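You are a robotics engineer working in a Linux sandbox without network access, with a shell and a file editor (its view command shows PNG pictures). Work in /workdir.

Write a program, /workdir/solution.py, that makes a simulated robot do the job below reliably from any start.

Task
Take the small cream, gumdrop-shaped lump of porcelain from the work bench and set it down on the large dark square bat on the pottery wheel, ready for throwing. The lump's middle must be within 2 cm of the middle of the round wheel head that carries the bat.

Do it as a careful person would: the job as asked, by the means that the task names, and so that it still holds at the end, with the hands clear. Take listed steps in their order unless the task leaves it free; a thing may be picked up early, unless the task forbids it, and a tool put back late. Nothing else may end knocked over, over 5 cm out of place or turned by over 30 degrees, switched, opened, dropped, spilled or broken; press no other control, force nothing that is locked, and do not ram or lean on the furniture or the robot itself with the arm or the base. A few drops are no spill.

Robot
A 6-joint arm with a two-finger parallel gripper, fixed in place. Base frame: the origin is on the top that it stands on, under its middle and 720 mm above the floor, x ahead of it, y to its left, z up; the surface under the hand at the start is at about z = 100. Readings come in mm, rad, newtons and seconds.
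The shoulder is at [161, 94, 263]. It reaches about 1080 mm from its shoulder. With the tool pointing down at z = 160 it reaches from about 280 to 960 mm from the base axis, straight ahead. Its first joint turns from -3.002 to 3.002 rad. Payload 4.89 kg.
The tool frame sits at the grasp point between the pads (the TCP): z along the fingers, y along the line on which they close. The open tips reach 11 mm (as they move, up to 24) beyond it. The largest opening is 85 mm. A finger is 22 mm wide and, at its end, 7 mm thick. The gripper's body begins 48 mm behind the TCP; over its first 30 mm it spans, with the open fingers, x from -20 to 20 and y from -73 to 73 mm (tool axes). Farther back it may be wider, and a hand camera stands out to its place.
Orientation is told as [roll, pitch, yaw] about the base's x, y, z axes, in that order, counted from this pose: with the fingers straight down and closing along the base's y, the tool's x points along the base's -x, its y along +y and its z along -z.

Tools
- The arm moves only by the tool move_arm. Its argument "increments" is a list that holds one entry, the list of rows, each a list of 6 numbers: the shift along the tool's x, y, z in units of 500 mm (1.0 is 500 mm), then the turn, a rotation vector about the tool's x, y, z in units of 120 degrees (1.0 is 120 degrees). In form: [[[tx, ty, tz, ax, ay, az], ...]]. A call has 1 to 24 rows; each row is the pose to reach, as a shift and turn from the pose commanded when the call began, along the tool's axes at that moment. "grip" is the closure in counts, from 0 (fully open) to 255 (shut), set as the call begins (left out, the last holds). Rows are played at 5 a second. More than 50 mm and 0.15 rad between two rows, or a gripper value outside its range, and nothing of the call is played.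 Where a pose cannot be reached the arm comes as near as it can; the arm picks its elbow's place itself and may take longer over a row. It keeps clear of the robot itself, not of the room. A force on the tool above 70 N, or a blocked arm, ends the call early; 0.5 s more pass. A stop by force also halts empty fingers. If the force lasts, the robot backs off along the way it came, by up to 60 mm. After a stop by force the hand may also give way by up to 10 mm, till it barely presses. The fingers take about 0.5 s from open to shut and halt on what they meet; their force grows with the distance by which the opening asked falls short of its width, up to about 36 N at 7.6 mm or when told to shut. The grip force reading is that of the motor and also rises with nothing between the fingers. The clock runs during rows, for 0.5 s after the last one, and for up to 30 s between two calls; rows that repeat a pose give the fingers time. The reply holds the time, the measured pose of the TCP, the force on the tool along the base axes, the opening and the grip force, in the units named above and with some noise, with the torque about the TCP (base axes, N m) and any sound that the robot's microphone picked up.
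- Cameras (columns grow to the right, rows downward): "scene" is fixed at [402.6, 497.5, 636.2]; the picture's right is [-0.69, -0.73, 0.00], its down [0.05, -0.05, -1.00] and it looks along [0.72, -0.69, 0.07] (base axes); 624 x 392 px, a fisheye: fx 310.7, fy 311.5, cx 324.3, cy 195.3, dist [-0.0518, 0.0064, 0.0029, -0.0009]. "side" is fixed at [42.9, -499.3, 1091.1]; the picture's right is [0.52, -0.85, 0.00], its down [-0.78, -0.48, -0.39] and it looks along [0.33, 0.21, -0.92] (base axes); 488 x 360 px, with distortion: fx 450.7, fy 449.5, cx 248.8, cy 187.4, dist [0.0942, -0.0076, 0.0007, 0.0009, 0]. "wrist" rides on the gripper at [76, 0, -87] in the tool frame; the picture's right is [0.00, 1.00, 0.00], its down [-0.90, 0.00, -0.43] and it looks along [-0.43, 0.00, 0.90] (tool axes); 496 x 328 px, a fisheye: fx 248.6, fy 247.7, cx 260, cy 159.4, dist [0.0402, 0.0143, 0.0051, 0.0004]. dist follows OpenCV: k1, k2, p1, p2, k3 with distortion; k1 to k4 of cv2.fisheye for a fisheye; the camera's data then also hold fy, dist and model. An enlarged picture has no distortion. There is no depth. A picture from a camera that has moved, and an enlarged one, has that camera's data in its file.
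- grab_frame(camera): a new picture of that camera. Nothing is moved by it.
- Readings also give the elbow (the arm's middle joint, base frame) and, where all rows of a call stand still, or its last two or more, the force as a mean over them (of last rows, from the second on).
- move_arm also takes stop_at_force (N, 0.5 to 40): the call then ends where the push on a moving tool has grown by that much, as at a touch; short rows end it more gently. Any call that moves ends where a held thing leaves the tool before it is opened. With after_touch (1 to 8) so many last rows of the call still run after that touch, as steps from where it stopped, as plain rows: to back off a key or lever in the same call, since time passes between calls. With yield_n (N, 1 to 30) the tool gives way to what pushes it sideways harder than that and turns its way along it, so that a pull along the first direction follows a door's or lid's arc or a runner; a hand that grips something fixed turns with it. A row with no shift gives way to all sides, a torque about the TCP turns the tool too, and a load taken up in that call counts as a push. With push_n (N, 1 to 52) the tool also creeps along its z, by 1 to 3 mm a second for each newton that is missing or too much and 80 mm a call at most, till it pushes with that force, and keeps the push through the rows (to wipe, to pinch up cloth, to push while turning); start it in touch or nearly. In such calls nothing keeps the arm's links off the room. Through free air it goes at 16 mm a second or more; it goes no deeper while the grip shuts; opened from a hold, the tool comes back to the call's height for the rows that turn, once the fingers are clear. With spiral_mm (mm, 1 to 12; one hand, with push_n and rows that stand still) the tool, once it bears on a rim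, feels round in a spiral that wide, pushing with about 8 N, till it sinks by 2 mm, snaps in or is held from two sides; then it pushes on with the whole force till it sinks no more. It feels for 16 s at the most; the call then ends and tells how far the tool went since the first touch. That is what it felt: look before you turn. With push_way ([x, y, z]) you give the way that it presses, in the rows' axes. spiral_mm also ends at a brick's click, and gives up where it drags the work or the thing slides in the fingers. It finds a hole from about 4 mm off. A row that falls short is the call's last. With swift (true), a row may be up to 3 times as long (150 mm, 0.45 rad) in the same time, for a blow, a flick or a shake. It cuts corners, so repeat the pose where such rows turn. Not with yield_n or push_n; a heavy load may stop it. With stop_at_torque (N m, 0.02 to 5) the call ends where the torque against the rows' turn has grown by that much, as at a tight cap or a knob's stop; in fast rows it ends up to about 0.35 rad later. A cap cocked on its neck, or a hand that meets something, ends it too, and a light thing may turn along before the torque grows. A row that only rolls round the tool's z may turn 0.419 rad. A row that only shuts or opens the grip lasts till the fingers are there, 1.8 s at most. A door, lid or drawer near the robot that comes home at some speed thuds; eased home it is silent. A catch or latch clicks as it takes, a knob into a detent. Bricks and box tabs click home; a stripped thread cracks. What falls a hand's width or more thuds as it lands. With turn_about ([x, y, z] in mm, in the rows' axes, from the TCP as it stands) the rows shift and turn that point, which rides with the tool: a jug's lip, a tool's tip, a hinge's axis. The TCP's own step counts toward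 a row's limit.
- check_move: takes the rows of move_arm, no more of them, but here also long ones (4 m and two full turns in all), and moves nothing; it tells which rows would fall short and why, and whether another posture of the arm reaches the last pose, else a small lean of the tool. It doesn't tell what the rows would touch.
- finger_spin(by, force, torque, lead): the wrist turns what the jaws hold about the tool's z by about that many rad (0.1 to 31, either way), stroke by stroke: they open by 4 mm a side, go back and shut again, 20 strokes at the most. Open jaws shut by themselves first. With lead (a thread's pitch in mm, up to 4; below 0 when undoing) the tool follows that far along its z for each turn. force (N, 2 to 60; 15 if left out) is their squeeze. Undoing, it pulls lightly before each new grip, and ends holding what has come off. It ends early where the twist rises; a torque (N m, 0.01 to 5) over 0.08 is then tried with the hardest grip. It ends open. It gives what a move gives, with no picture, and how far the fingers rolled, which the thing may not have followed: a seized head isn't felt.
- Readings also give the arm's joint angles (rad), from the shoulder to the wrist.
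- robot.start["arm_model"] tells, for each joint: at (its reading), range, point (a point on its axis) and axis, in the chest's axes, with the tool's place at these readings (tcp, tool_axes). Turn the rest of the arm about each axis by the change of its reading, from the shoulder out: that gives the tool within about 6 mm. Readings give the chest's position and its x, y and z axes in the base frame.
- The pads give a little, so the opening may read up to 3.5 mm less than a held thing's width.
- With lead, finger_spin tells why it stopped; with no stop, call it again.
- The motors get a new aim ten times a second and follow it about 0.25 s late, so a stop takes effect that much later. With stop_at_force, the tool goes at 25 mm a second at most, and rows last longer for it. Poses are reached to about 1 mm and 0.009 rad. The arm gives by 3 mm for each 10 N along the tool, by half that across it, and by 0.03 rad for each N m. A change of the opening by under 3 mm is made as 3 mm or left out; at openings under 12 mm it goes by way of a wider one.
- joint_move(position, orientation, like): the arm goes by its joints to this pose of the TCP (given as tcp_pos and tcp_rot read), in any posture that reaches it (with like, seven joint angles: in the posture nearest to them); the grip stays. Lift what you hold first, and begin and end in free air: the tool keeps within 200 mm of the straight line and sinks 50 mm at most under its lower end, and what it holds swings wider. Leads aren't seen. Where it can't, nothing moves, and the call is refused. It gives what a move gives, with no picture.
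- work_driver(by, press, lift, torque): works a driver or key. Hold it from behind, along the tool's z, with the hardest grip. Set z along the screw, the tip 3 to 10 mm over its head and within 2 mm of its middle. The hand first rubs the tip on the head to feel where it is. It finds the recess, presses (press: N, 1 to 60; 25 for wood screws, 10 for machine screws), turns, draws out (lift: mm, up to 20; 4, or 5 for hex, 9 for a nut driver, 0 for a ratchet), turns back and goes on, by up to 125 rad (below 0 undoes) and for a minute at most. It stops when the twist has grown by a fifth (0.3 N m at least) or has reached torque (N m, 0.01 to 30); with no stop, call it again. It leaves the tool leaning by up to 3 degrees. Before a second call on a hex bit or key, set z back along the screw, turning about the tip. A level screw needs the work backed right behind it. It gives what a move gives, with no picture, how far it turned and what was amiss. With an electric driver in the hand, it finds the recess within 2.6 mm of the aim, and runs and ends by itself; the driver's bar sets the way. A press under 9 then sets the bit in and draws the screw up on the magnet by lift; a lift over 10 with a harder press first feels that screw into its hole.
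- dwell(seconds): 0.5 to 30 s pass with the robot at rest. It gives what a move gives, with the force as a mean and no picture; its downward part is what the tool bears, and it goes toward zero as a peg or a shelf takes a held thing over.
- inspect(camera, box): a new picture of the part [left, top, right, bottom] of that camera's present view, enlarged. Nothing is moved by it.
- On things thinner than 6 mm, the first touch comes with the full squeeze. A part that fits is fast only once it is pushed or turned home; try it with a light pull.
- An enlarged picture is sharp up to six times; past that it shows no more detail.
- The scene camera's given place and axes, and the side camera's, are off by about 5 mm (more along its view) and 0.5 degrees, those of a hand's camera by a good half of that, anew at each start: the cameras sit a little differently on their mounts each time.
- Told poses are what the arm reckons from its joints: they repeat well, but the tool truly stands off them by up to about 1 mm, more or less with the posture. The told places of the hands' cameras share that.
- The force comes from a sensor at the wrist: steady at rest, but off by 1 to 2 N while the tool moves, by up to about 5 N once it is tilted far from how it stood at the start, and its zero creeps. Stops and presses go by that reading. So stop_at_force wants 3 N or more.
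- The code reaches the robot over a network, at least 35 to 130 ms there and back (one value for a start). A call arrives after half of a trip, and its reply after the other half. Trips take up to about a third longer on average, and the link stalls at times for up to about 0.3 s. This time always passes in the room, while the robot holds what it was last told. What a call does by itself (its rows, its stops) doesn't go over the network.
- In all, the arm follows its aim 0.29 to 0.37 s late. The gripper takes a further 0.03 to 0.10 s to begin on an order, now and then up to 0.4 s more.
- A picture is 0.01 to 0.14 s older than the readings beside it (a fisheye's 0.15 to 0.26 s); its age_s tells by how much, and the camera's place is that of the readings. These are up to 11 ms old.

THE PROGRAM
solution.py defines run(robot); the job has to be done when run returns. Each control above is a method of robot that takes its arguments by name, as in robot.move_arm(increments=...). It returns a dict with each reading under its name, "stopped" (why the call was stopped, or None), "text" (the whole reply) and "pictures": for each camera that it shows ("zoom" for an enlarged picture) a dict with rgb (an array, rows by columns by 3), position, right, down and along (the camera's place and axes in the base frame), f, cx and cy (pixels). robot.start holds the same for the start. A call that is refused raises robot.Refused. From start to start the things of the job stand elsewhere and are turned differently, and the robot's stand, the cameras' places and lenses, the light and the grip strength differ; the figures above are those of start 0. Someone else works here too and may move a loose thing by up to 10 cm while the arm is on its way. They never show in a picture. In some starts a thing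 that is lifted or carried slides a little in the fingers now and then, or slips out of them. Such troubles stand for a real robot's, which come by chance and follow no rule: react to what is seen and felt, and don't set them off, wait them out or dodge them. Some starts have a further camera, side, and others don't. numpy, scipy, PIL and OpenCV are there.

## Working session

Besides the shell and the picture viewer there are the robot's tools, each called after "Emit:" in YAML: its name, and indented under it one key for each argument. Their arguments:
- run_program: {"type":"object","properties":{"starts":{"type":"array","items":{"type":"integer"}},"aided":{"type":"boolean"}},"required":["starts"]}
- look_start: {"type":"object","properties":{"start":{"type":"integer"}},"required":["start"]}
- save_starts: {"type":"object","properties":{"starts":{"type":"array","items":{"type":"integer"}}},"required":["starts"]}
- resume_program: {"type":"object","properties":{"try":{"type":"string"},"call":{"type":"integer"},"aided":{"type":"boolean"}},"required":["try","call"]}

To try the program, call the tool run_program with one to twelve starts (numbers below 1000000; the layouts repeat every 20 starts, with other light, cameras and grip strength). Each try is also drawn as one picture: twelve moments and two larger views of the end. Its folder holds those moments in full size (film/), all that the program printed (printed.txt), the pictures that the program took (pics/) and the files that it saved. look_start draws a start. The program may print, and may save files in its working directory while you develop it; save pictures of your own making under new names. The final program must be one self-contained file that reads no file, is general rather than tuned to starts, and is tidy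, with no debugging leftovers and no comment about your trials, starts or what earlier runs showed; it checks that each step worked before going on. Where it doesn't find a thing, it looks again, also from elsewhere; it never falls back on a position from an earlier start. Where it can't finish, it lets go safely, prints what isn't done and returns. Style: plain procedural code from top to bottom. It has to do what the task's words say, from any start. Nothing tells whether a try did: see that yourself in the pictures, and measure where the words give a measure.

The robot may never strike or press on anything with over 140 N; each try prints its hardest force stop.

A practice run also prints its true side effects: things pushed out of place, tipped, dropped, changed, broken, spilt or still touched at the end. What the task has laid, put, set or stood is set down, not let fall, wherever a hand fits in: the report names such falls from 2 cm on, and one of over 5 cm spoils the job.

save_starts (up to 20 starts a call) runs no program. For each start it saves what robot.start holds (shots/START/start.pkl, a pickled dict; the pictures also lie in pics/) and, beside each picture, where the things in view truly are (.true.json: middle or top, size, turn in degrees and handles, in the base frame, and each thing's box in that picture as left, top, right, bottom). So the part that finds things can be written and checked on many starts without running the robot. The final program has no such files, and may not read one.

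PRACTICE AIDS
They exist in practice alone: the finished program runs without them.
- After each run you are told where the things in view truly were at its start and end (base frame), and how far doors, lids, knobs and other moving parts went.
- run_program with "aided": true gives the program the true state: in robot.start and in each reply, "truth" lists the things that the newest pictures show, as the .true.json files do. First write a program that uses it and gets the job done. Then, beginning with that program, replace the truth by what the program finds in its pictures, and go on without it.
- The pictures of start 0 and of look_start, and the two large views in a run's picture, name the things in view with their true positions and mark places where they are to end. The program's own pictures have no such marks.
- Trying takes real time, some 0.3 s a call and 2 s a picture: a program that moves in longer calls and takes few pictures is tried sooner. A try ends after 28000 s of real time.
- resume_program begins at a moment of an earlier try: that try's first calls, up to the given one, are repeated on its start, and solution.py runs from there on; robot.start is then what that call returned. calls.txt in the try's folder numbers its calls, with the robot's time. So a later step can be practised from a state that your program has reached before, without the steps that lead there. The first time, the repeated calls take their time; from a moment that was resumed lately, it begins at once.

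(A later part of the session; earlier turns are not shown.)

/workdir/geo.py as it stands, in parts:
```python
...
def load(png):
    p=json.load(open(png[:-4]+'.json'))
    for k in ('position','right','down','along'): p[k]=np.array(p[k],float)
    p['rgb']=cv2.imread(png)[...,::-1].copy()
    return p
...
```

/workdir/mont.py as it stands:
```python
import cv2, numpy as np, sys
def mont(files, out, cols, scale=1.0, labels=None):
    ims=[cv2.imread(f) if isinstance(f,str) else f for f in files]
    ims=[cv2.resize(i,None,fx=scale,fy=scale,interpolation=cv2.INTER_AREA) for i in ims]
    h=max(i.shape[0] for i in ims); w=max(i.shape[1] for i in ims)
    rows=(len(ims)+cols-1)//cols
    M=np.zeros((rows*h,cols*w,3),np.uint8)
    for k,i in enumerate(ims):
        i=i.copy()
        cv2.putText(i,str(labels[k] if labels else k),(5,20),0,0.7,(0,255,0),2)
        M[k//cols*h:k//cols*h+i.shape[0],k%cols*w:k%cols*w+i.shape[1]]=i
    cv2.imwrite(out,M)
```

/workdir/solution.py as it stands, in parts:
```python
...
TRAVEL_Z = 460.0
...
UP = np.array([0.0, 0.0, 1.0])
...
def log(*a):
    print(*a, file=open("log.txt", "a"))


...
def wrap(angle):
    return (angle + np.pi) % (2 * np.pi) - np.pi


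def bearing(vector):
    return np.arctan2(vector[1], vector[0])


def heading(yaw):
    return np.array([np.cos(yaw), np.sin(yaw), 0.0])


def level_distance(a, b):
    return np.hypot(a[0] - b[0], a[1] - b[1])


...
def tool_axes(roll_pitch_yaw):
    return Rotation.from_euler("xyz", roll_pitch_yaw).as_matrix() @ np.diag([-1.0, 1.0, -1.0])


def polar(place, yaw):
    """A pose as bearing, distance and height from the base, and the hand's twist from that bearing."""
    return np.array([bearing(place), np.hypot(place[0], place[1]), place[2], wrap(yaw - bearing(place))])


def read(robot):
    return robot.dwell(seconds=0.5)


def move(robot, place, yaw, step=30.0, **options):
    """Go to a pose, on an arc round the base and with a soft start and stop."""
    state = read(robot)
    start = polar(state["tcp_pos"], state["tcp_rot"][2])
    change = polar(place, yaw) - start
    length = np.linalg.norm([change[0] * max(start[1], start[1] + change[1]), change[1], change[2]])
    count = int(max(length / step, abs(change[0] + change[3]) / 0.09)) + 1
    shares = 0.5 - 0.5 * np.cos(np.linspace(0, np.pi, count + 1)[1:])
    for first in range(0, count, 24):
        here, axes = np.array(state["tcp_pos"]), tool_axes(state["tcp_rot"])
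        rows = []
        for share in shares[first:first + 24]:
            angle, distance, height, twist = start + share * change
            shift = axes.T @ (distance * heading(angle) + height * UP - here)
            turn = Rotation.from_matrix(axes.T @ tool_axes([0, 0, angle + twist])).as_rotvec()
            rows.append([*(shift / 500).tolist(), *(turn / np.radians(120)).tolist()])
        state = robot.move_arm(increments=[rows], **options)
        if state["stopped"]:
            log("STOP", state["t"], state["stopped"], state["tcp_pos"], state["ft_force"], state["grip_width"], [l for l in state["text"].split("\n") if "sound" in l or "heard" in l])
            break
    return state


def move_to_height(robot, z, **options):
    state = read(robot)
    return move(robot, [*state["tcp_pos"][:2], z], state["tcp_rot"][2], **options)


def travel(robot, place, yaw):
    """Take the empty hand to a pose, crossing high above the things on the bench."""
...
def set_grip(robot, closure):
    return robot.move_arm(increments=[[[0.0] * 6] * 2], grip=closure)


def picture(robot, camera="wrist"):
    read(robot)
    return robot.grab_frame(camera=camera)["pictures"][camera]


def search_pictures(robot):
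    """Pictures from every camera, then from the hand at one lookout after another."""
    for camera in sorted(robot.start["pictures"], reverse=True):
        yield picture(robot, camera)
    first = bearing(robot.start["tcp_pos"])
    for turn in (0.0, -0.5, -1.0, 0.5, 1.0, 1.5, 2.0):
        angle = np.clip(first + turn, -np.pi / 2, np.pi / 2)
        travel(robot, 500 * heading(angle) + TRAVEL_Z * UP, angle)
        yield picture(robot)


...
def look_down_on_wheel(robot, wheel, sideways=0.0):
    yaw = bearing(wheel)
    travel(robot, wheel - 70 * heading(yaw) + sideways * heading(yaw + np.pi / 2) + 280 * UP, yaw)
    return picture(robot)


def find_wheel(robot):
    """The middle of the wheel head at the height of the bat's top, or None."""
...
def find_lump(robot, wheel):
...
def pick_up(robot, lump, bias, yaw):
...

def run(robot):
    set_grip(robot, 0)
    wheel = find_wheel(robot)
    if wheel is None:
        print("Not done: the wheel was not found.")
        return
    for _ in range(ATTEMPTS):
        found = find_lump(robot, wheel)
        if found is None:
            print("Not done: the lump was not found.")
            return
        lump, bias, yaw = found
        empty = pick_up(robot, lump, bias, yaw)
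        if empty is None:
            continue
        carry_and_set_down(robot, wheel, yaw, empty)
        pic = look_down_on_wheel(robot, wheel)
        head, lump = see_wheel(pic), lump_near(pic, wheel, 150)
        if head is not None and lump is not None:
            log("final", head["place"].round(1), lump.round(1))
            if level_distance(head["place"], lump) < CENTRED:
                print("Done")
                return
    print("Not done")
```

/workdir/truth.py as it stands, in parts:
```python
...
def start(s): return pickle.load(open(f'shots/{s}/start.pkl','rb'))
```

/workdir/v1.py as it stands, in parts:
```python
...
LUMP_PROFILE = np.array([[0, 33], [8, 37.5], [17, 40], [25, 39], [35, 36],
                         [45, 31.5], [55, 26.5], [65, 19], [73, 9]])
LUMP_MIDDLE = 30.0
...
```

View /workdir/v/a.png

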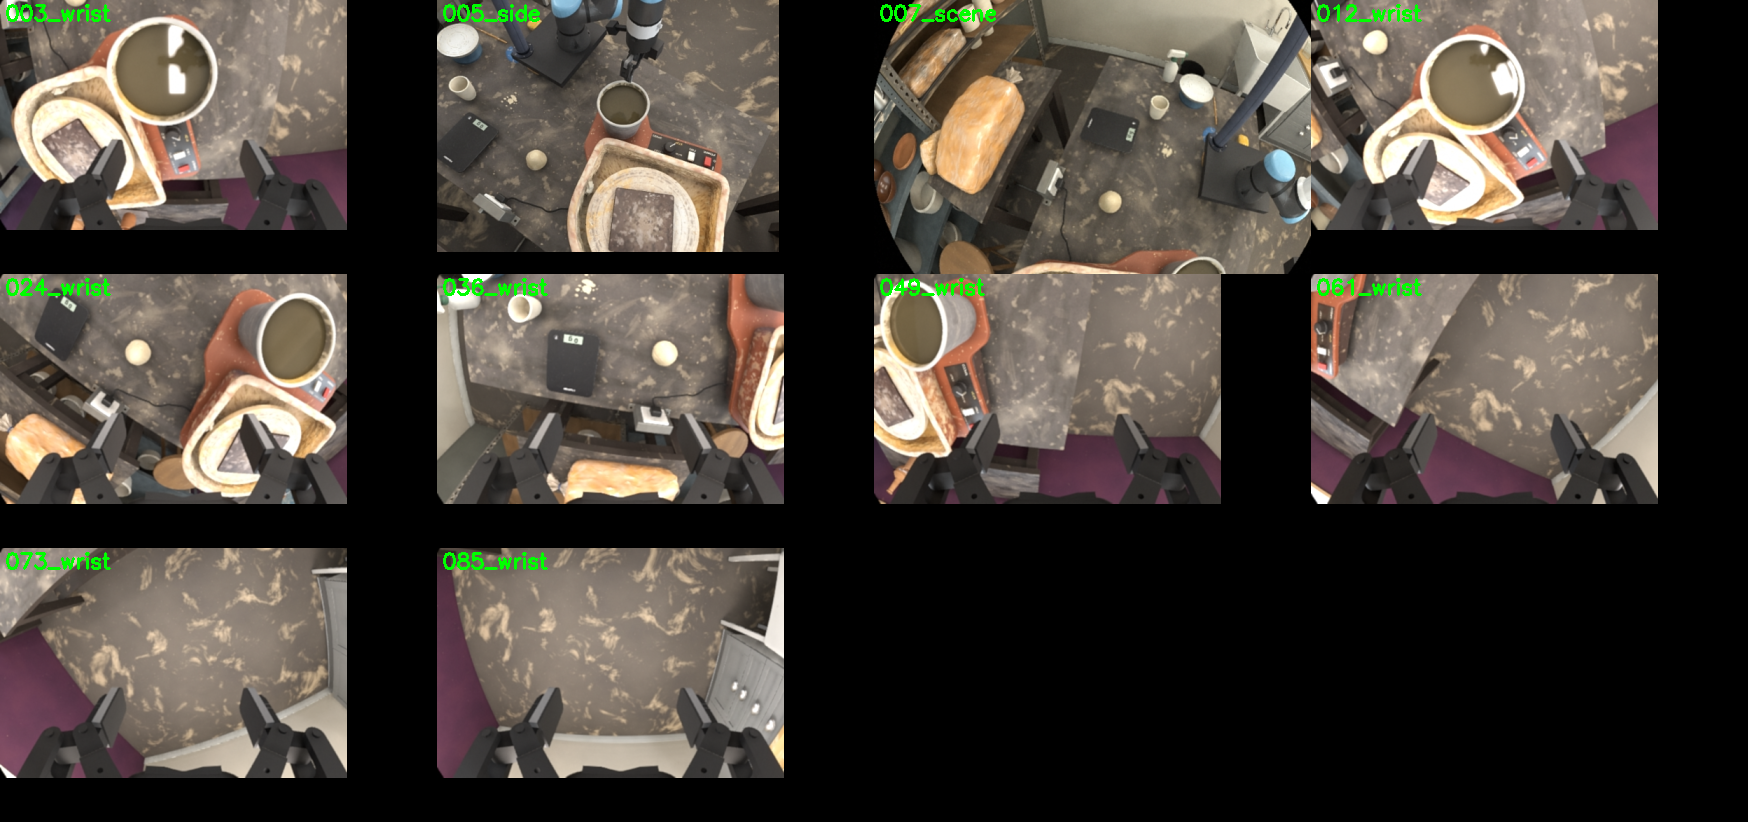

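```bash
cd /workdir; grep -h STOP runs/007_start*/log.txt | grep -o "got \[[^]]*\]" | tr '\n' ' '; python3 - <<'E'
s=open('solution.py').read()
s=s.replace('''def polar(place, yaw):
    """A pose as bearing, distance and height from the base, and the hand's twist from that bearing."""
    return np.array([bearing(place), np.hypot(place[0], place[1]), place[2], wrap(yaw - bearing(place))])
''','''def polar(place, yaw, pitch):
    """A pose as bearing, distance and height from the base, the hand's twist from that bearing, and its pitch."""
    return np.array([bearing(place), np.hypot(place[0], place[1]), place[2], wrap(yaw - bearing(place)), pitch])
''')
s=s.replace("def move(robot, place, yaw, step=30.0, **options):","def move(robot, place, yaw, pitch=0.0, step=30.0, **options):")
s=s.replace('''polar(state["tcp_pos"], state["tcp_rot"][2])
    change = polar(place, yaw) - start''','''polar(state["tcp_pos"], state["tcp_rot"][2], state["tcp_rot"][1])
    change = polar(place, yaw, pitch) - start''')
s=s.replace("abs(change[0] + change[3]) / 0.09)","np.hypot(change[0] + change[3], change[4]) / 0.09)")
s=s.replace("angle, distance, height, twist = start","angle, distance, height, twist, lean = start").replace("tool_axes([0, 0, angle + twist])","tool_axes([0, lean, angle + twist])")
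s=s.replace('''    for turn in (0.0, -0.5, -1.0, 0.5, 1.0, 1.5, 2.0):
        angle = np.clip(first + turn, -np.pi / 2, np.pi / 2)
        travel(robot, 500 * heading(angle) + TRAVEL_Z * UP, angle)
        yield picture(robot)
''','''    for angle in sorted(np.linspace(-1.35, 1.35, 7), key=lambda angle: abs(angle - first)):
        lookout = 500 * heading(angle) + 550 * UP
        travel(robot, lookout, angle)
        yield picture(robot)
        move(robot, lookout, angle, pitch=-0.45)
        yield picture(robot)
''')
open('v2.py','w').write(s)
head=s[:s.index('def run(robot)')]
head=head.replace('''    for camera in sorted(robot.start["pictures"], reverse=True):
        yield picture(robot, camera)
''','')
open('solution.py','w').write(head+'''
def run(robot):
    dist = {434: 460, 405: 310, 530: 255, 532: 215, 203: 165, 453: 105}[round(robot.start["tcp_pos"][0])]
    wheel = find_wheel(robot)
    lump, bias, yaw = find_lump(robot, wheel)
    empty = pick_up(robot, lump, bias, yaw)
    z = wheel[2] + 130
    move_to_height(robot, z)
    a, b = polar(lump, 0, 0), polar(wheel, 0, 0)
    path = [(a + t * (b - a)) for t in np.linspace(0, 1, 200)]
    p = min((q[1] * heading(q[0]) for q in path), key=lambda p: abs(level_distance(p, wheel) - dist))
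    move(robot, p + z * UP, yaw)
    log(set_grip(robot, 0)["text"])
    robot.dwell(seconds=2)
    picture(robot)
    move(robot, p + 400 * UP - 30 * heading(yaw), yaw)
    picture(robot)
    look_down_on_wheel(robot, wheel)
''')
E
```

```text
got [708.9, -509.1, 214.4] got [657.5, -512.9, 214.5] got [707.6, -511.7, 214.3] got [710.3, -511.4, 214.5] got [713.2, -506.2, 213.6] got [708.4, -516.8, 214.0] got [707.6, -507.8, 215.2] got [711.5, -506.4, 214.4] got [711.5, -511.9, 213.9] got [709.9, -509.0, 213.6] got [707.2, -508.8, 215.7] 
```

Emit:
run_program:
  starts: [0,1,2,3,4,5]
  aided: true

```text
start 0: the program ran to its end; ended at 131 s after 101 calls; force stops 0; side effects: none; picture: runs/008_start0/film.png
truly, at the start (base frame, mm): small porcelain lump middle [191.0, -520.0, 30.0]; wheel head top [660.0, -509.0, 173.0], turned 180.0 degrees; water pail middle [408.0, -229.0, 187.0], turned 180.0 degrees; wheel speed knob middle [615.0, -222.0, 116.0], turned to 0.0 degrees (shut 0.0, open 200.0); wheel direction switch middle [697.0, -203.0, 108.0], turned to 14.0 degrees (shut 14.0, open -14.0); wheel power switch middle [756.0, -188.0, 108.0], turned to 14.0 degrees (shut 14.0, open -14.0); square bat middle [660.0, -509.0, 178.0], turned -155.0 degrees; wheel head middle [660.0, -509.0, 164.0], turned to -0.0 degrees (shut 0.0, open 360.0)
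truly, at the end (base frame, mm): small porcelain lump middle [106.0, -375.0, 33.0]; wheel head top [660.0, -509.0, 173.0], turned 180.0 degrees; square bat middle [660.0, -509.0, 178.0], turned -155.0 degrees; wheel head middle [660.0, -509.0, 164.0], turned to -0.0 degrees (shut 0.0, open 360.0); water pail middle [408.0, -229.0, 187.0], turned 180.0 degrees; wheel speed knob middle [615.0, -222.0, 116.0], turned to 0.0 degrees (shut 0.0, open 200.0); wheel direction switch middle [697.0, -203.0, 108.0], turned to 14.0 degrees (shut 14.0, open -14.0)
truly, parts that move: wheel speed knob turns from 0 (shut) to 200 (open) degrees: 0 at the start, 0 to 0 on the way, 0 at the end; wheel direction switch turns from 14 (shut) to -14 (open) degrees: 14 at the start, 14 to 14 on the way, 14 at the end; wheel power switch turns from 14 (shut) to -14 (open) degrees: 14 at the start, 14 to 14 on the way, 14 at the end; wheel head turns from 0 (shut) to 360 (open) degrees: -0 at the start, -0 to -0 on the way, -0 at the end; clay scale tare button slides from 0 (shut) to 2 (open) mm: -0 at the start, -0 to -0 on the way, -0 at the end

start 1: the program ran to its end; ended at 127 s after 106 calls; force stops 0; side effects: none; picture: runs/008_start1/film.png
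truly, at the start (base frame, mm): small porcelain lump middle [191.0, -520.0, 30.0]; wheel head top [661.0, -509.0, 173.0], turned 180.0 degrees; water pail middle [408.0, -228.0, 187.0], turned -180.0 degrees; wheel speed knob middle [615.0, -222.0, 116.0], turned to 0.0 degrees (shut 0.0, open 200.0)
truly, at the end (base frame, mm): small porcelain lump middle [260.0, -408.0, 34.0]; wheel head top [661.0, -509.0, 173.0], turned 180.0 degrees; square bat middle [661.0, -509.0, 178.0], turned -154.0 degrees; wheel head middle [661.0, -509.0, 164.0], turned to -0.0 degrees (shut 0.0, open 360.0); water pail middle [408.0, -228.0, 187.0], turned -180.0 degrees; wheel speed knob middle [615.0, -222.0, 116.0], turned to 0.0 degrees (shut 0.0, open 200.0); wheel direction switch middle [697.0, -203.0, 108.0], turned to 14.0 degrees (shut 14.0, open -14.0)
truly, parts that move: wheel speed knob turns from 0 (shut) to 200 (open) degrees: 0 at the start, 0 to 0 on the way, 0 at the end; wheel head turns from 0 (shut) to 360 (open) degrees: -0 at the start, -0 to -0 on the way, -0 at the end; wheel direction switch turns from 14 (shut) to -14 (open) degrees: 14 at the start, 14 to 14 on the way, 14 at the end; wheel power switch turns from 14 (shut) to -14 (open) degrees: 14 at the start, 14 to 14 on the way, 14 at the end; clay scale tare button slides from 0 (shut) to 2 (open) mm: -0 at the start, -0 to -0 on the way, -0 at the end

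start 2: the program ran to its end; ended at 141 s after 111 calls; force stops 0; side effects: none; picture: runs/008_start2/film.png
truly, at the start (base frame, mm): small porcelain lump middle [241.0, -520.0, 30.0]; wheel head top [711.0, -509.0, 173.0], turned 180.0 degrees; water pail middle [458.0, -228.0, 187.0], turned -180.0 degrees; wheel speed knob middle [665.0, -222.0, 116.0], turned to 0.0 degrees (shut 0.0, open 200.0); wheel direction switch middle [747.0, -203.0, 108.0], turned to 14.0 degrees (shut 14.0, open -14.0); wheel power switch middle [806.0, -188.0, 108.0], turned to 14.0 degrees (shut 14.0, open -14.0)
truly, at the end (base frame, mm): small porcelain lump middle [213.0, -559.0, 30.0]; wheel head top [711.0, -509.0, 173.0], turned 180.0 degrees; square bat middle [711.0, -509.0, 178.0], turned -154.0 degrees; wheel head middle [711.0, -509.0, 164.0], turned to -0.0 degrees (shut 0.0, open 360.0); water pail middle [458.0, -228.0, 187.0], turned -180.0 degrees; wheel speed knob middle [665.0, -222.0, 116.0], turned to 0.0 degrees (shut 0.0, open 200.0)
truly, parts that move: wheel speed knob turns from 0 (shut) to 200 (open) degrees: 0 at the start, 0 to 0 on the way, 0 at the end; wheel direction switch turns from 14 (shut) to -14 (open) degrees: 14 at the start, 14 to 14 on the way, 14 at the end; wheel power switch turns from 14 (shut) to -14 (open) degrees: 14 at the start, 14 to 14 on the way, 14 at the end; wheel head turns from 0 (shut) to 360 (open) degrees: -0 at the start, -0 to -0 on the way, -0 at the end; clay scale tare button slides from 0 (shut) to 2 (open) mm: -0 at the start, -0 to -0 on the way, -0 at the end

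start 3: the program ran to its end; ended at 137 s after 106 calls; force stops 0; side effects: none; picture: runs/008_start3/film.png
truly, at the start (base frame, mm): small porcelain lump middle [241.0, -520.0, 30.0]; wheel head top [710.0, -509.0, 173.0], turned 180.0 degrees; water pail middle [458.0, -229.0, 187.0], turned 180.0 degrees; wheel speed knob middle [665.0, -222.0, 116.0], turned to 0.0 degrees (shut 0.0, open 200.0); square bat middle [710.0, -509.0, 178.0], turned -155.0 degrees; wheel head middle [710.0, -509.0, 164.0], turned to -0.0 degrees (shut 0.0, open 360.0); wheel direction switch middle [747.0, -203.0, 108.0], turned to 14.0 degrees (shut 14.0, open -14.0); wheel power switch middle [806.0, -188.0, 108.0], turned to 14.0 degrees (shut 14.0, open -14.0)
truly, at the end (base frame, mm): small porcelain lump middle [501.0, -553.0, 233.0]; wheel head top [710.0, -509.0, 173.0], turned 180.0 degrees; square bat middle [710.0, -509.0, 178.0], turned -155.0 degrees; wheel head middle [710.0, -509.0, 164.0], turned to -0.0 degrees (shut 0.0, open 360.0); water pail middle [458.0, -229.0, 187.0], turned 180.0 degrees; wheel speed knob middle [665.0, -222.0, 116.0], turned to 0.0 degrees (shut 0.0, open 200.0); wheel direction switch middle [747.0, -203.0, 108.0], turned to 14.0 degrees (shut 14.0, open -14.0)
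truly, parts that move: wheel speed knob turns from 0 (shut) to 200 (open) degrees: 0 at the start, 0 to 0 on the way, 0 at the end; wheel head turns from 0 (shut) to 360 (open) degrees: -0 at the start, -0 to -0 on the way, -0 at the end; wheel direction switch turns from 14 (shut) to -14 (open) degrees: 14 at the start, 14 to 14 on the way, 14 at the end; wheel power switch turns from 14 (shut) to -14 (open) degrees: 14 at the start, 14 to 14 on the way, 14 at the end; clay scale tare button slides from 0 (shut) to 2 (open) mm: -0 at the start, -0 to -0 on the way, -0 at the end

start 4: the program ran to its end; ended at 147 s after 119 calls; force stops 0; side effects: none; picture: runs/008_start4/film.png
truly, at the start (base frame, mm): small porcelain lump middle [241.0, -520.0, 30.0]; wheel head top [711.0, -509.0, 173.0], turned 180.0 degrees; water pail middle [458.0, -228.0, 187.0], turned -180.0 degrees; pottery wheel plug middle [250.0, -713.0, 70.0], turned -180.0 degrees
truly, at the end (base frame, mm): small porcelain lump middle [549.0, -544.0, 203.0]; wheel head top [711.0, -509.0, 173.0], turned -180.0 degrees; square bat middle [711.0, -509.0, 178.0], turned -154.0 degrees; wheel head middle [711.0, -509.0, 164.0], turned to 0.0 degrees (shut 0.0, open 360.0); water pail middle [458.0, -228.0, 187.0], turned -180.0 degrees; wheel speed knob middle [665.0, -222.0, 116.0], turned to 0.0 degrees (shut 0.0, open 200.0)
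truly, parts that move: wheel head turns from 0 (shut) to 360 (open) degrees: -0 at the start, -0 to -0 on the way, 0 at the end; wheel speed knob turns from 0 (shut) to 200 (open) degrees: 0 at the start, 0 to 0 on the way, 0 at the end; wheel direction switch turns from 14 (shut) to -14 (open) degrees: 14 at the start, 14 to 14 on the way, 14 at the end; wheel power switch turns from 14 (shut) to -14 (open) degrees: 14 at the start, 14 to 14 on the way, 14 at the end; clay scale tare button slides from 0 (shut) to 2 (open) mm: -0 at the start, -0 to -0 on the way, -0 at the end

start 5: the program ran to its end; ended at 127 s after 102 calls; force stops 0; side effects: none; picture: runs/008_start5/film.png
truly, at the start (base frame, mm): small porcelain lump middle [241.0, -520.0, 30.0]; wheel head top [710.0, -509.0, 173.0], turned 180.0 degrees; water pail middle [458.0, -229.0, 187.0], turned 180.0 degrees; wheel speed knob middle [665.0, -222.0, 116.0], turned to 0.0 degrees (shut 0.0, open 200.0); wheel direction switch middle [747.0, -203.0, 108.0], turned to 14.0 degrees (shut 14.0, open -14.0)
truly, at the end (base frame, mm): small porcelain lump middle [543.0, -537.0, 208.0]; wheel head top [710.0, -509.0, 173.0], turned -180.0 degrees; square bat middle [710.0, -509.0, 178.0], turned -154.0 degrees; wheel head middle [710.0, -509.0, 164.0], turned to 0.5 degrees (shut 0.0, open 360.0); water pail middle [458.0, -229.0, 187.0], turned 180.0 degrees; wheel speed knob middle [665.0, -222.0, 116.0], turned to 0.0 degrees (shut 0.0, open 200.0); wheel direction switch middle [747.0, -203.0, 108.0], turned to 14.0 degrees (shut 14.0, open -14.0)
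truly, parts that move: wheel speed knob turns from 0 (shut) to 200 (open) degrees: 0 at the start, 0 to 0 on the way, 0 at the end; wheel direction switch turns from 14 (shut) to -14 (open) degrees: 14 at the start, 14 to 14 on the way, 14 at the end; wheel head turns from 0 (shut) to 360 (open) degrees: -0 at the start, -0 to 0.5 on the way, 0.5 at the end; wheel power switch turns from 14 (shut) to -14 (open) degrees: 14 at the start, 14 to 14 on the way, 14 at the end; clay scale tare button slides from 0 (shut) to 2 (open) mm: -0 at the start, -0 to -0 on the way, -0 at the end
```

```bash
cd /workdir; grep -v -E "^(wheel|hint|  |pick|down|joint|elbow|chest)" runs/008_start0/log.txt; python3 -c "
from mont import *; import glob
f=[]
for k in (-2,-1):
  for s in range(6): f.append(sorted(glob.glob(f'runs/008_start{s}/pics/*.png'))[k])
mont(f,'v/a.png',3,0.9,[x.split('/')[1][4:] for x in f])"
```

```text
t: 109.8
tcp_pos: [203.9, -525.8, 306.9]
tcp_rot: [0.002, -0.005, 0.005]
ft_force: [-0.2, 0.0, 0.1]
mean force: [0.03, 0.06, -0.63]
moment: [-0.01, -0.08, 0.02]
grip_width: 85.2
grip_force: 0.0
```

View /workdir/v/a.png

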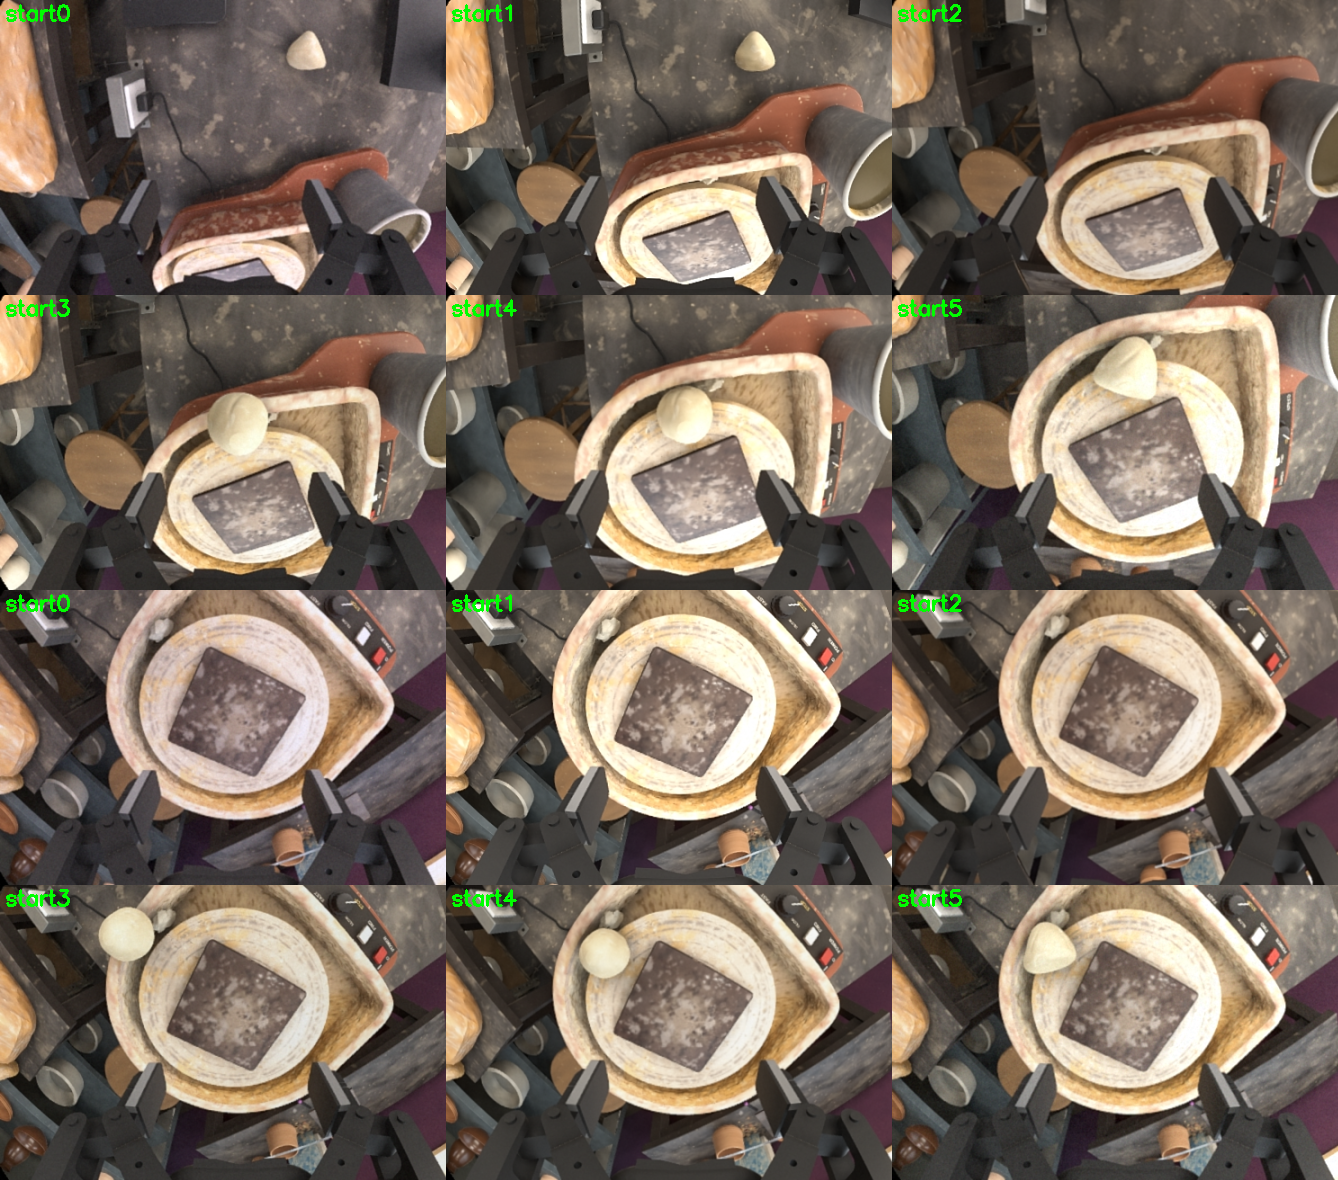

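```bash
cd /workdir; cp v2.py solution.py
```

```text
(no output)
```

Emit:
run_program:
  starts: [13,18,19,20,21,22,23,24,25,26,27,28]

```text
start 13: the program ran to its end; ended at 135 s after 110 calls; force stops 0; side effects: none; picture: runs/009_start13/film.png
truly, at the start (base frame, mm): small porcelain lump middle [241.0, -520.0, 30.0]; wheel head top [710.0, -509.0, 173.0], turned 180.0 degrees; water pail middle [458.0, -229.0, 187.0], turned 180.0 degrees; wheel speed knob middle [665.0, -222.0, 116.0], turned to 0.0 degrees (shut 0.0, open 200.0); wheel direction switch middle [747.0, -203.0, 108.0], turned to 14.0 degrees (shut 14.0, open -14.0)
truly, at the end (base frame, mm): small porcelain lump middle [713.0, -510.0, 212.0]; wheel head top [710.0, -509.0, 173.0], turned 180.0 degrees; square bat middle [710.0, -509.0, 178.0], turned -155.0 degrees; wheel head middle [710.0, -509.0, 164.0], turned to 0.0 degrees (shut 0.0, open 360.0); water pail middle [458.0, -229.0, 187.0], turned 180.0 degrees; wheel speed knob middle [665.0, -222.0, 116.0], turned to 0.0 degrees (shut 0.0, open 200.0)
truly, parts that move: wheel speed knob turns from 0 (shut) to 200 (open) degrees: 0 at the start, 0 to 0 on the way, 0 at the end; wheel direction switch turns from 14 (shut) to -14 (open) degrees: 14 at the start, 14 to 14 on the way, 14 at the end; wheel head turns from 0 (shut) to 360 (open) degrees: -0 at the start, -0 to -0 on the way, 0 at the end; wheel power switch turns from 14 (shut) to -14 (open) degrees: 14 at the start, 14 to 14 on the way, 14 at the end; clay scale tare button slides from 0 (shut) to 2 (open) mm: -0 at the start, -0 to -0 on the way, -0 at the end
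Done

start 18: the program ran to its end; ended at 132 s after 101 calls; force stops 0; side effects: none; picture: runs/009_start18/film.png
truly, at the start (base frame, mm): small porcelain lump middle [241.0, -520.0, 30.0]; wheel head top [711.0, -509.0, 173.0], turned 180.0 degrees; bisque beaker middle [-60.0, -480.0, 45.0], turned 180.0 degrees; clay scale tare button middle [35.0, -564.0, 19.0], slid to -0.0 (shut 0.0, open 2.0); clay scale middle [90.0, -650.0, 9.0], turned 180.0 degrees; pottery wheel plug middle [250.0, -713.0, 70.0], turned -180.0 degrees
truly, at the end (base frame, mm): small porcelain lump middle [710.0, -506.0, 212.0]; wheel head top [711.0, -509.0, 173.0], turned -180.0 degrees; square bat middle [711.0, -509.0, 178.0], turned -154.0 degrees; wheel head middle [711.0, -509.0, 164.0], turned to 0.0 degrees (shut 0.0, open 360.0); water pail middle [458.0, -228.0, 187.0], turned -180.0 degrees; wheel speed knob middle [665.0, -222.0, 116.0], turned to 0.0 degrees (shut 0.0, open 200.0); wheel direction switch middle [747.0, -203.0, 108.0], turned to 14.0 degrees (shut 14.0, open -14.0)
truly, parts that move: clay scale tare button slides from 0 (shut) to 2 (open) mm: -0 at the start, -0 to -0 on the way, -0 at the end; wheel head turns from 0 (shut) to 360 (open) degrees: -0 at the start, -0 to -0 on the way, 0 at the end; wheel speed knob turns from 0 (shut) to 200 (open) degrees: 0 at the start, 0 to 0 on the way, 0 at the end; wheel direction switch turns from 14 (shut) to -14 (open) degrees: 14 at the start, 14 to 14 on the way, 14 at the end; wheel power switch turns from 14 (shut) to -14 (open) degrees: 14 at the start, 14 to 14 on the way, 14 at the end
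Done

start 19: the program ran to its end; ended at 128 s after 98 calls; force stops 0; side effects: none; picture: runs/009_start19/film.png
truly, at the start (base frame, mm): small porcelain lump middle [241.0, -520.0, 30.0]; wheel head top [711.0, -509.0, 173.0], turned 180.0 degrees; water pail middle [458.0, -228.0, 187.0], turned -180.0 degrees; wheel speed knob middle [665.0, -222.0, 116.0], turned to 0.0 degrees (shut 0.0, open 200.0); wheel direction switch middle [747.0, -203.0, 108.0], turned to 14.0 degrees (shut 14.0, open -14.0); wheel power switch middle [806.0, -188.0, 108.0], turned to 14.0 degrees (shut 14.0, open -14.0)
truly, at the end (base frame, mm): small porcelain lump middle [709.0, -514.0, 212.0]; wheel head top [711.0, -509.0, 173.0], turned -180.0 degrees; square bat middle [711.0, -509.0, 178.0], turned -154.0 degrees; wheel head middle [711.0, -509.0, 164.0], turned to 0.0 degrees (shut 0.0, open 360.0); water pail middle [458.0, -228.0, 187.0], turned -180.0 degrees; wheel speed knob middle [665.0, -222.0, 116.0], turned to 0.0 degrees (shut 0.0, open 200.0)
truly, parts that move: wheel speed knob turns from 0 (shut) to 200 (open) degrees: 0 at the start, 0 to 0 on the way, 0 at the end; wheel direction switch turns from 14 (shut) to -14 (open) degrees: 14 at the start, 14 to 14 on the way, 14 at the end; wheel power switch turns from 14 (shut) to -14 (open) degrees: 14 at the start, 14 to 14 on the way, 14 at the end; wheel head turns from 0 (shut) to 360 (open) degrees: -0 at the start, -0 to -0 on the way, 0 at the end; clay scale tare button slides from 0 (shut) to 2 (open) mm: -0 at the start, -0 to -0 on the way, -0 at the end
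Done

start 20: the program ran to its end; ended at 123 s after 98 calls; force stops 0; side effects: none; picture: runs/009_start20/film.png
truly, at the start (base frame, mm): small porcelain lump middle [191.0, -520.0, 30.0]; wheel head top [661.0, -509.0, 173.0], turned 180.0 degrees; pottery wheel plug middle [200.0, -713.0, 70.0], turned -180.0 degrees
truly, at the end (base frame, mm): small porcelain lump middle [659.0, -506.0, 212.0]; wheel head top [661.0, -509.0, 173.0], turned -180.0 degrees; square bat middle [661.0, -509.0, 178.0], turned -154.0 degrees; wheel head middle [661.0, -509.0, 164.0], turned to 0.0 degrees (shut 0.0, open 360.0); water pail middle [408.0, -228.0, 187.0], turned -180.0 degrees; wheel speed knob middle [615.0, -222.0, 116.0], turned to 0.0 degrees (shut 0.0, open 200.0); wheel direction switch middle [697.0, -203.0, 108.0], turned to 14.0 degrees (shut 14.0, open -14.0)
truly, parts that move: wheel head turns from 0 (shut) to 360 (open) degrees: -0 at the start, -0 to -0 on the way, 0 at the end; wheel speed knob turns from 0 (shut) to 200 (open) degrees: 0 at the start, 0 to 0 on the way, 0 at the end; wheel direction switch turns from 14 (shut) to -14 (open) degrees: 14 at the start, 14 to 14 on the way, 14 at the end; wheel power switch turns from 14 (shut) to -14 (open) degrees: 14 at the start, 14 to 14 on the way, 14 at the end; clay scale tare button slides from 0 (shut) to 2 (open) mm: -0 at the start, -0 to -0 on the way, -0 at the end
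Done

start 21: the program ran to its end; ended at 121 s after 99 calls; force stops 0; side effects: none; picture: runs/009_start21/film.png
truly, at the start (base frame, mm): small porcelain lump middle [191.0, -520.0, 30.0]; wheel head top [661.0, -509.0, 173.0], turned 180.0 degrees; water pail middle [408.0, -228.0, 187.0], turned -180.0 degrees; wheel speed knob middle [615.0, -222.0, 116.0], turned to 0.0 degrees (shut 0.0, open 200.0); square bat middle [661.0, -509.0, 178.0], turned -154.0 degrees; wheel head middle [661.0, -509.0, 164.0], turned to -0.0 degrees (shut 0.0, open 360.0); wheel direction switch middle [697.0, -203.0, 108.0], turned to 14.0 degrees (shut 14.0, open -14.0)
truly, at the end (base frame, mm): small porcelain lump middle [658.0, -507.0, 212.0]; wheel head top [661.0, -509.0, 173.0], turned -180.0 degrees; square bat middle [660.0, -509.0, 178.0], turned -154.0 degrees; wheel head middle [661.0, -509.0, 164.0], turned to 0.0 degrees (shut 0.0, open 360.0); water pail middle [408.0, -228.0, 187.0], turned -180.0 degrees; wheel speed knob middle [615.0, -222.0, 116.0], turned to 0.0 degrees (shut 0.0, open 200.0); wheel direction switch middle [697.0, -203.0, 108.0], turned to 14.0 degrees (shut 14.0, open -14.0)
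truly, parts that move: wheel speed knob turns from 0 (shut) to 200 (open) degrees: 0 at the start, 0 to 0 on the way, 0 at the end; wheel head turns from 0 (shut) to 360 (open) degrees: -0 at the start, -0 to -0 on the way, 0 at the end; wheel direction switch turns from 14 (shut) to -14 (open) degrees: 14 at the start, 14 to 14 on the way, 14 at the end; wheel power switch turns from 14 (shut) to -14 (open) degrees: 14 at the start, 14 to 14 on the way, 14 at the end; clay scale tare button slides from 0 (shut) to 2 (open) mm: -0 at the start, -0 to -0 on the way, -0 at the end
Done

start 22: the program ran to its end; ended at 125 s after 99 calls; force stops 0; side effects: none; picture: runs/009_start22/film.png
truly, at the start (base frame, mm): small porcelain lump middle [241.0, -520.0, 30.0]; wheel head top [711.0, -509.0, 173.0], turned 180.0 degrees; water pail middle [458.0, -228.0, 187.0], turned -180.0 degrees; wheel speed knob middle [665.0, -222.0, 116.0], turned to 0.0 degrees (shut 0.0, open 200.0); wheel direction switch middle [747.0, -203.0, 108.0], turned to 14.0 degrees (shut 14.0, open -14.0); wheel power switch middle [806.0, -188.0, 108.0], turned to 14.0 degrees (shut 14.0, open -14.0)
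truly, at the end (base frame, mm): small porcelain lump middle [710.0, -508.0, 212.0]; square bat middle [711.0, -509.0, 178.0], turned -154.0 degrees; wheel head middle [711.0, -509.0, 164.0], turned to 0.0 degrees (shut 0.0, open 360.0); water pail middle [458.0, -228.0, 187.0], turned -180.0 degrees; wheel speed knob middle [665.0, -222.0, 116.0], turned to 0.0 degrees (shut 0.0, open 200.0); wheel direction switch middle [747.0, -203.0, 108.0], turned to 14.0 degrees (shut 14.0, open -14.0)
truly, parts that move: wheel speed knob turns from 0 (shut) to 200 (open) degrees: 0 at the start, 0 to 0 on the way, 0 at the end; wheel direction switch turns from 14 (shut) to -14 (open) degrees: 14 at the start, 14 to 14 on the way, 14 at the end; wheel power switch turns from 14 (shut) to -14 (open) degrees: 14 at the start, 14 to 14 on the way, 14 at the end; wheel head turns from 0 (shut) to 360 (open) degrees: -0 at the start, -0 to -0 on the way, -0 at the end; clay scale tare button slides from 0 (shut) to 2 (open) mm: -0 at the start, -0 to -0 on the way, -0 at the end; wheel head turns from 0 (shut) to 360 (open) degrees: -0 at the start, -0 to -0 on the way, 0 at the end
Done

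start 23: the program ran to its end; ended at 132 s after 98 calls; force stops 0; side effects: none; picture: runs/009_start23/film.png
truly, at the start (base frame, mm): small porcelain lump middle [241.0, -520.0, 30.0]; wheel head top [710.0, -509.0, 173.0], turned 180.0 degrees; water pail middle [458.0, -229.0, 187.0], turned 180.0 degrees; wheel speed knob middle [665.0, -222.0, 116.0], turned to 0.0 degrees (shut 0.0, open 200.0)
truly, at the end (base frame, mm): small porcelain lump middle [709.0, -504.0, 212.0]; wheel head top [710.0, -509.0, 173.0], turned 180.0 degrees; square bat middle [710.0, -509.0, 178.0], turned -155.0 degrees; wheel head middle [710.0, -509.0, 164.0], turned to 0.0 degrees (shut 0.0, open 360.0); water pail middle [458.0, -229.0, 187.0], turned 180.0 degrees; wheel speed knob middle [665.0, -222.0, 116.0], turned to 0.0 degrees (shut 0.0, open 200.0)
truly, parts that move: wheel speed knob turns from 0 (shut) to 200 (open) degrees: 0 at the start, 0 to 0 on the way, 0 at the end; wheel head turns from 0 (shut) to 360 (open) degrees: -0 at the start, -0 to -0 on the way, 0 at the end; wheel direction switch turns from 14 (shut) to -14 (open) degrees: 14 at the start, 14 to 14 on the way, 14 at the end; wheel power switch turns from 14 (shut) to -14 (open) degrees: 14 at the start, 14 to 14 on the way, 14 at the end; clay scale tare button slides from 0 (shut) to 2 (open) mm: -0 at the start, -0 to -0 on the way, -0 at the end
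Done

start 24: the program ran to its end; ended at 161 s after 125 calls; force stops 0; side effects: none; picture: runs/009_start24/film.png
truly, at the start (base frame, mm): small porcelain lump middle [241.0, -520.0, 30.0]; wheel head top [711.0, -509.0, 173.0], turned 180.0 degrees; water pail middle [458.0, -228.0, 187.0], turned -180.0 degrees; wheel speed knob middle [665.0, -222.0, 116.0], turned to 0.0 degrees (shut 0.0, open 200.0); wheel direction switch middle [747.0, -203.0, 108.0], turned to 14.0 degrees (shut 14.0, open -14.0); wheel power switch middle [806.0, -188.0, 108.0], turned to 14.0 degrees (shut 14.0, open -14.0)
truly, at the end (base frame, mm): small porcelain lump middle [708.0, -513.0, 212.0]; wheel head top [711.0, -509.0, 173.0], turned -180.0 degrees; square bat middle [710.0, -509.0, 178.0], turned -155.0 degrees; wheel head middle [711.0, -509.0, 164.0], turned to 0.0 degrees (shut 0.0, open 360.0); water pail middle [458.0, -228.0, 187.0], turned -180.0 degrees; wheel speed knob middle [665.0, -222.0, 116.0], turned to 0.0 degrees (shut 0.0, open 200.0); wheel direction switch middle [747.0, -203.0, 108.0], turned to 14.0 degrees (shut 14.0, open -14.0)
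truly, parts that move: wheel speed knob turns from 0 (shut) to 200 (open) degrees: 0 at the start, 0 to 0 on the way, 0 at the end; wheel direction switch turns from 14 (shut) to -14 (open) degrees: 14 at the start, 14 to 14 on the way, 14 at the end; wheel power switch turns from 14 (shut) to -14 (open) degrees: 14 at the start, 14 to 14 on the way, 14 at the end; wheel head turns from 0 (shut) to 360 (open) degrees: -0 at the start, -0 to -0 on the way, 0 at the end; clay scale tare button slides from 0 (shut) to 2 (open) mm: -0 at the start, -0 to -0 on the way, -0 at the end
Done

start 25: the program ran to its end; ended at 124 s after 98 calls; force stops 0; side effects: none; picture: runs/009_start25/film.png
truly, at the start (base frame, mm): small porcelain lump middle [241.0, -520.0, 30.0]; wheel head top [711.0, -509.0, 173.0], turned 180.0 degrees; water pail middle [458.0, -228.0, 187.0], turned -180.0 degrees; square bat middle [711.0, -509.0, 178.0], turned -154.0 degrees; wheel head middle [711.0, -509.0, 164.0], turned to -0.0 degrees (shut 0.0, open 360.0); pottery wheel cord middle [370.0, -647.0, 8.0]; wheel speed knob middle [665.0, -222.0, 116.0], turned to 0.0 degrees (shut 0.0, open 200.0); pottery wheel plug middle [250.0, -713.0, 70.0], turned -180.0 degrees
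truly, at the end (base frame, mm): small porcelain lump middle [708.0, -508.0, 212.0]; wheel head top [711.0, -509.0, 173.0], turned -180.0 degrees; square bat middle [710.0, -509.0, 178.0], turned -154.0 degrees; wheel head middle [711.0, -509.0, 164.0], turned to 0.0 degrees (shut 0.0, open 360.0); water pail middle [458.0, -228.0, 187.0], turned -180.0 degrees; wheel speed knob middle [665.0, -222.0, 116.0], turned to 0.0 degrees (shut 0.0, open 200.0)
truly, parts that move: wheel head turns from 0 (shut) to 360 (open) degrees: -0 at the start, -0 to -0 on the way, 0 at the end; wheel speed knob turns from 0 (shut) to 200 (open) degrees: 0 at the start, 0 to 0 on the way, 0 at the end; wheel direction switch turns from 14 (shut) to -14 (open) degrees: 14 at the start, 14 to 14 on the way, 14 at the end; wheel power switch turns from 14 (shut) to -14 (open) degrees: 14 at the start, 14 to 14 on the way, 14 at the end; clay scale tare button slides from 0 (shut) to 2 (open) mm: -0 at the start, -0 to -0 on the way, -0 at the end
Done

start 26: the program ran to its end; ended at 132 s after 100 calls; force stops 0; side effects: none; picture: runs/009_start26/film.png
truly, at the start (base frame, mm): small porcelain lump middle [241.0, -520.0, 30.0]; wheel head top [711.0, -509.0, 173.0], turned 180.0 degrees; water pail middle [458.0, -228.0, 187.0], turned -180.0 degrees; wheel speed knob middle [665.0, -222.0, 116.0], turned to 0.0 degrees (shut 0.0, open 200.0); wheel direction switch middle [747.0, -203.0, 108.0], turned to 14.0 degrees (shut 14.0, open -14.0); wheel power switch middle [806.0, -188.0, 108.0], turned to 14.0 degrees (shut 14.0, open -14.0)
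truly, at the end (base frame, mm): small porcelain lump middle [712.0, -506.0, 212.0]; wheel head top [711.0, -509.0, 173.0], turned -180.0 degrees; square bat middle [711.0, -509.0, 178.0], turned -154.0 degrees; wheel head middle [711.0, -509.0, 164.0], turned to 0.0 degrees (shut 0.0, open 360.0); water pail middle [458.0, -228.0, 187.0], turned -180.0 degrees; wheel speed knob middle [665.0, -222.0, 116.0], turned to 0.0 degrees (shut 0.0, open 200.0)
truly, parts that move: wheel speed knob turns from 0 (shut) to 200 (open) degrees: 0 at the start, 0 to 0 on the way, 0 at the end; wheel direction switch turns from 14 (shut) to -14 (open) degrees: 14 at the start, 14 to 14 on the way, 14 at the end; wheel power switch turns from 14 (shut) to -14 (open) degrees: 14 at the start, 14 to 14 on the way, 14 at the end; wheel head turns from 0 (shut) to 360 (open) degrees: -0 at the start, -0 to -0 on the way, 0 at the end; clay scale tare button slides from 0 (shut) to 2 (open) mm: -0 at the start, -0 to -0 on the way, -0 at the end
Done

start 27: the program ran to its end; ended at 156 s after 124 calls; force stops 0; side effects: none; picture: runs/009_start27/film.png
truly, at the start (base frame, mm): small porcelain lump middle [241.0, -520.0, 30.0]; wheel head top [711.0, -509.0, 173.0], turned 180.0 degrees; water pail middle [458.0, -228.0, 187.0], turned -180.0 degrees; wheel speed knob middle [665.0, -222.0, 116.0], turned to 0.0 degrees (shut 0.0, open 200.0); wheel direction switch middle [747.0, -203.0, 108.0], turned to 14.0 degrees (shut 14.0, open -14.0); wheel power switch middle [806.0, -188.0, 108.0], turned to 14.0 degrees (shut 14.0, open -14.0)
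truly, at the end (base frame, mm): small porcelain lump middle [709.0, -511.0, 212.0]; square bat middle [710.0, -509.0, 178.0], turned -154.0 degrees; wheel head middle [711.0, -509.0, 164.0], turned to 0.0 degrees (shut 0.0, open 360.0); water pail middle [458.0, -228.0, 187.0], turned -180.0 degrees; wheel speed knob middle [665.0, -222.0, 116.0], turned to 0.0 degrees (shut 0.0, open 200.0)
truly, parts that move: wheel speed knob turns from 0 (shut) to 200 (open) degrees: 0 at the start, 0 to 0 on the way, 0 at the end; wheel direction switch turns from 14 (shut) to -14 (open) degrees: 14 at the start, 14 to 14 on the way, 14 at the end; wheel power switch turns from 14 (shut) to -14 (open) degrees: 14 at the start, 14 to 14 on the way, 14 at the end; wheel head turns from 0 (shut) to 360 (open) degrees: -0 at the start, -0 to -0 on the way, 0 at the end; clay scale tare button slides from 0 (shut) to 2 (open) mm: -0 at the start, -0 to -0 on the way, -0 at the end; wheel head turns from 0 (shut) to 360 (open) degrees: 0 at the start, 0 to 0 on the way, 0 at the end
Done

start 28: the program ran to its end; ended at 129 s after 100 calls; force stops 0; side effects: none; picture: runs/009_start28/film.png
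truly, at the start (base frame, mm): small porcelain lump middle [241.0, -520.0, 30.0]; wheel head top [710.0, -509.0, 173.0], turned 180.0 degrees; water pail middle [458.0, -229.0, 187.0], turned 180.0 degrees; wheel speed knob middle [665.0, -222.0, 116.0], turned to 0.0 degrees (shut 0.0, open 200.0); wheel direction switch middle [747.0, -203.0, 108.0], turned to 14.0 degrees (shut 14.0, open -14.0); square bat middle [710.0, -509.0, 178.0], turned -155.0 degrees; wheel head middle [710.0, -509.0, 164.0], turned to -0.0 degrees (shut 0.0, open 360.0); wheel power switch middle [806.0, -188.0, 108.0], turned to 14.0 degrees (shut 14.0, open -14.0)
truly, at the end (base frame, mm): small porcelain lump middle [707.0, -510.0, 212.0]; square bat middle [710.0, -509.0, 178.0], turned -155.0 degrees; wheel head middle [710.0, -509.0, 164.0], turned to 0.0 degrees (shut 0.0, open 360.0); water pail middle [458.0, -229.0, 187.0], turned 180.0 degrees; wheel speed knob middle [665.0, -222.0, 116.0], turned to 0.0 degrees (shut 0.0, open 200.0); wheel direction switch middle [747.0, -203.0, 108.0], turned to 14.0 degrees (shut 14.0, open -14.0)
truly, parts that move: wheel speed knob turns from 0 (shut) to 200 (open) degrees: 0 at the start, 0 to 0 on the way, 0 at the end; wheel direction switch turns from 14 (shut) to -14 (open) degrees: 14 at the start, 14 to 14 on the way, 14 at the end; wheel head turns from 0 (shut) to 360 (open) degrees: -0 at the start, -0 to -0 on the way, -0 at the end; wheel power switch turns from 14 (shut) to -14 (open) degrees: 14 at the start, 14 to 14 on the way, 14 at the end; clay scale tare button slides from 0 (shut) to 2 (open) mm: -0 at the start, -0 to -0 on the way, -0 at the end; wheel head turns from 0 (shut) to 360 (open) degrees: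 -0 at the start, -0 to -0 on the way, 0 at the end
Done
```

```bash
cd /workdir; cat > t5.py <<'E'
import glob, sys, time
from v2 import *
from geo import load
from mont import mont
AXES = np.array([UP] + [np.sin(t) * heading(a) + np.cos(t) * UP for t in np.radians(range(10, 130, 10)) for a in np.radians(range(0, 360, 10))])
def extents(normals, axes):
    along = (axes @ normals.T)[..., None]
    return (along * (LUMP_PROFILE[:, 0] - LUMP_MIDDLE) + np.sqrt(np.clip(1 - along ** 2, 0, 1)) * LUMP_PROFILE[:, 1]).max(axis=2)
def edge_strength(pic):
    lab = cv2.GaussianBlur(cv2.cvtColor(pic["rgb"].astype(np.float32) / 255, cv2.COLOR_RGB2Lab), (0, 0), 1.0) * np.float32([1, 2, 2])
    return np.sqrt(sum((g ** 2).sum(axis=2) for g in np.gradient(lab, axis=(0, 1))))
if __name__=='__main__':
    ims=[]
    for s in (3,4,5):
        for f in sorted(glob.glob(f'runs/008_start{s}/pics/*.png'))[-3:]:
            p=load(f); e=edge_strength(p)
            ims.append(np.clip(e*60,0,255).astype(np.uint8)[:230,40:400,None].repeat(3,2))
    mont(ims,'v/a.png',3,1.0)
E
python3 t5.py
```

```text
(no output)
```

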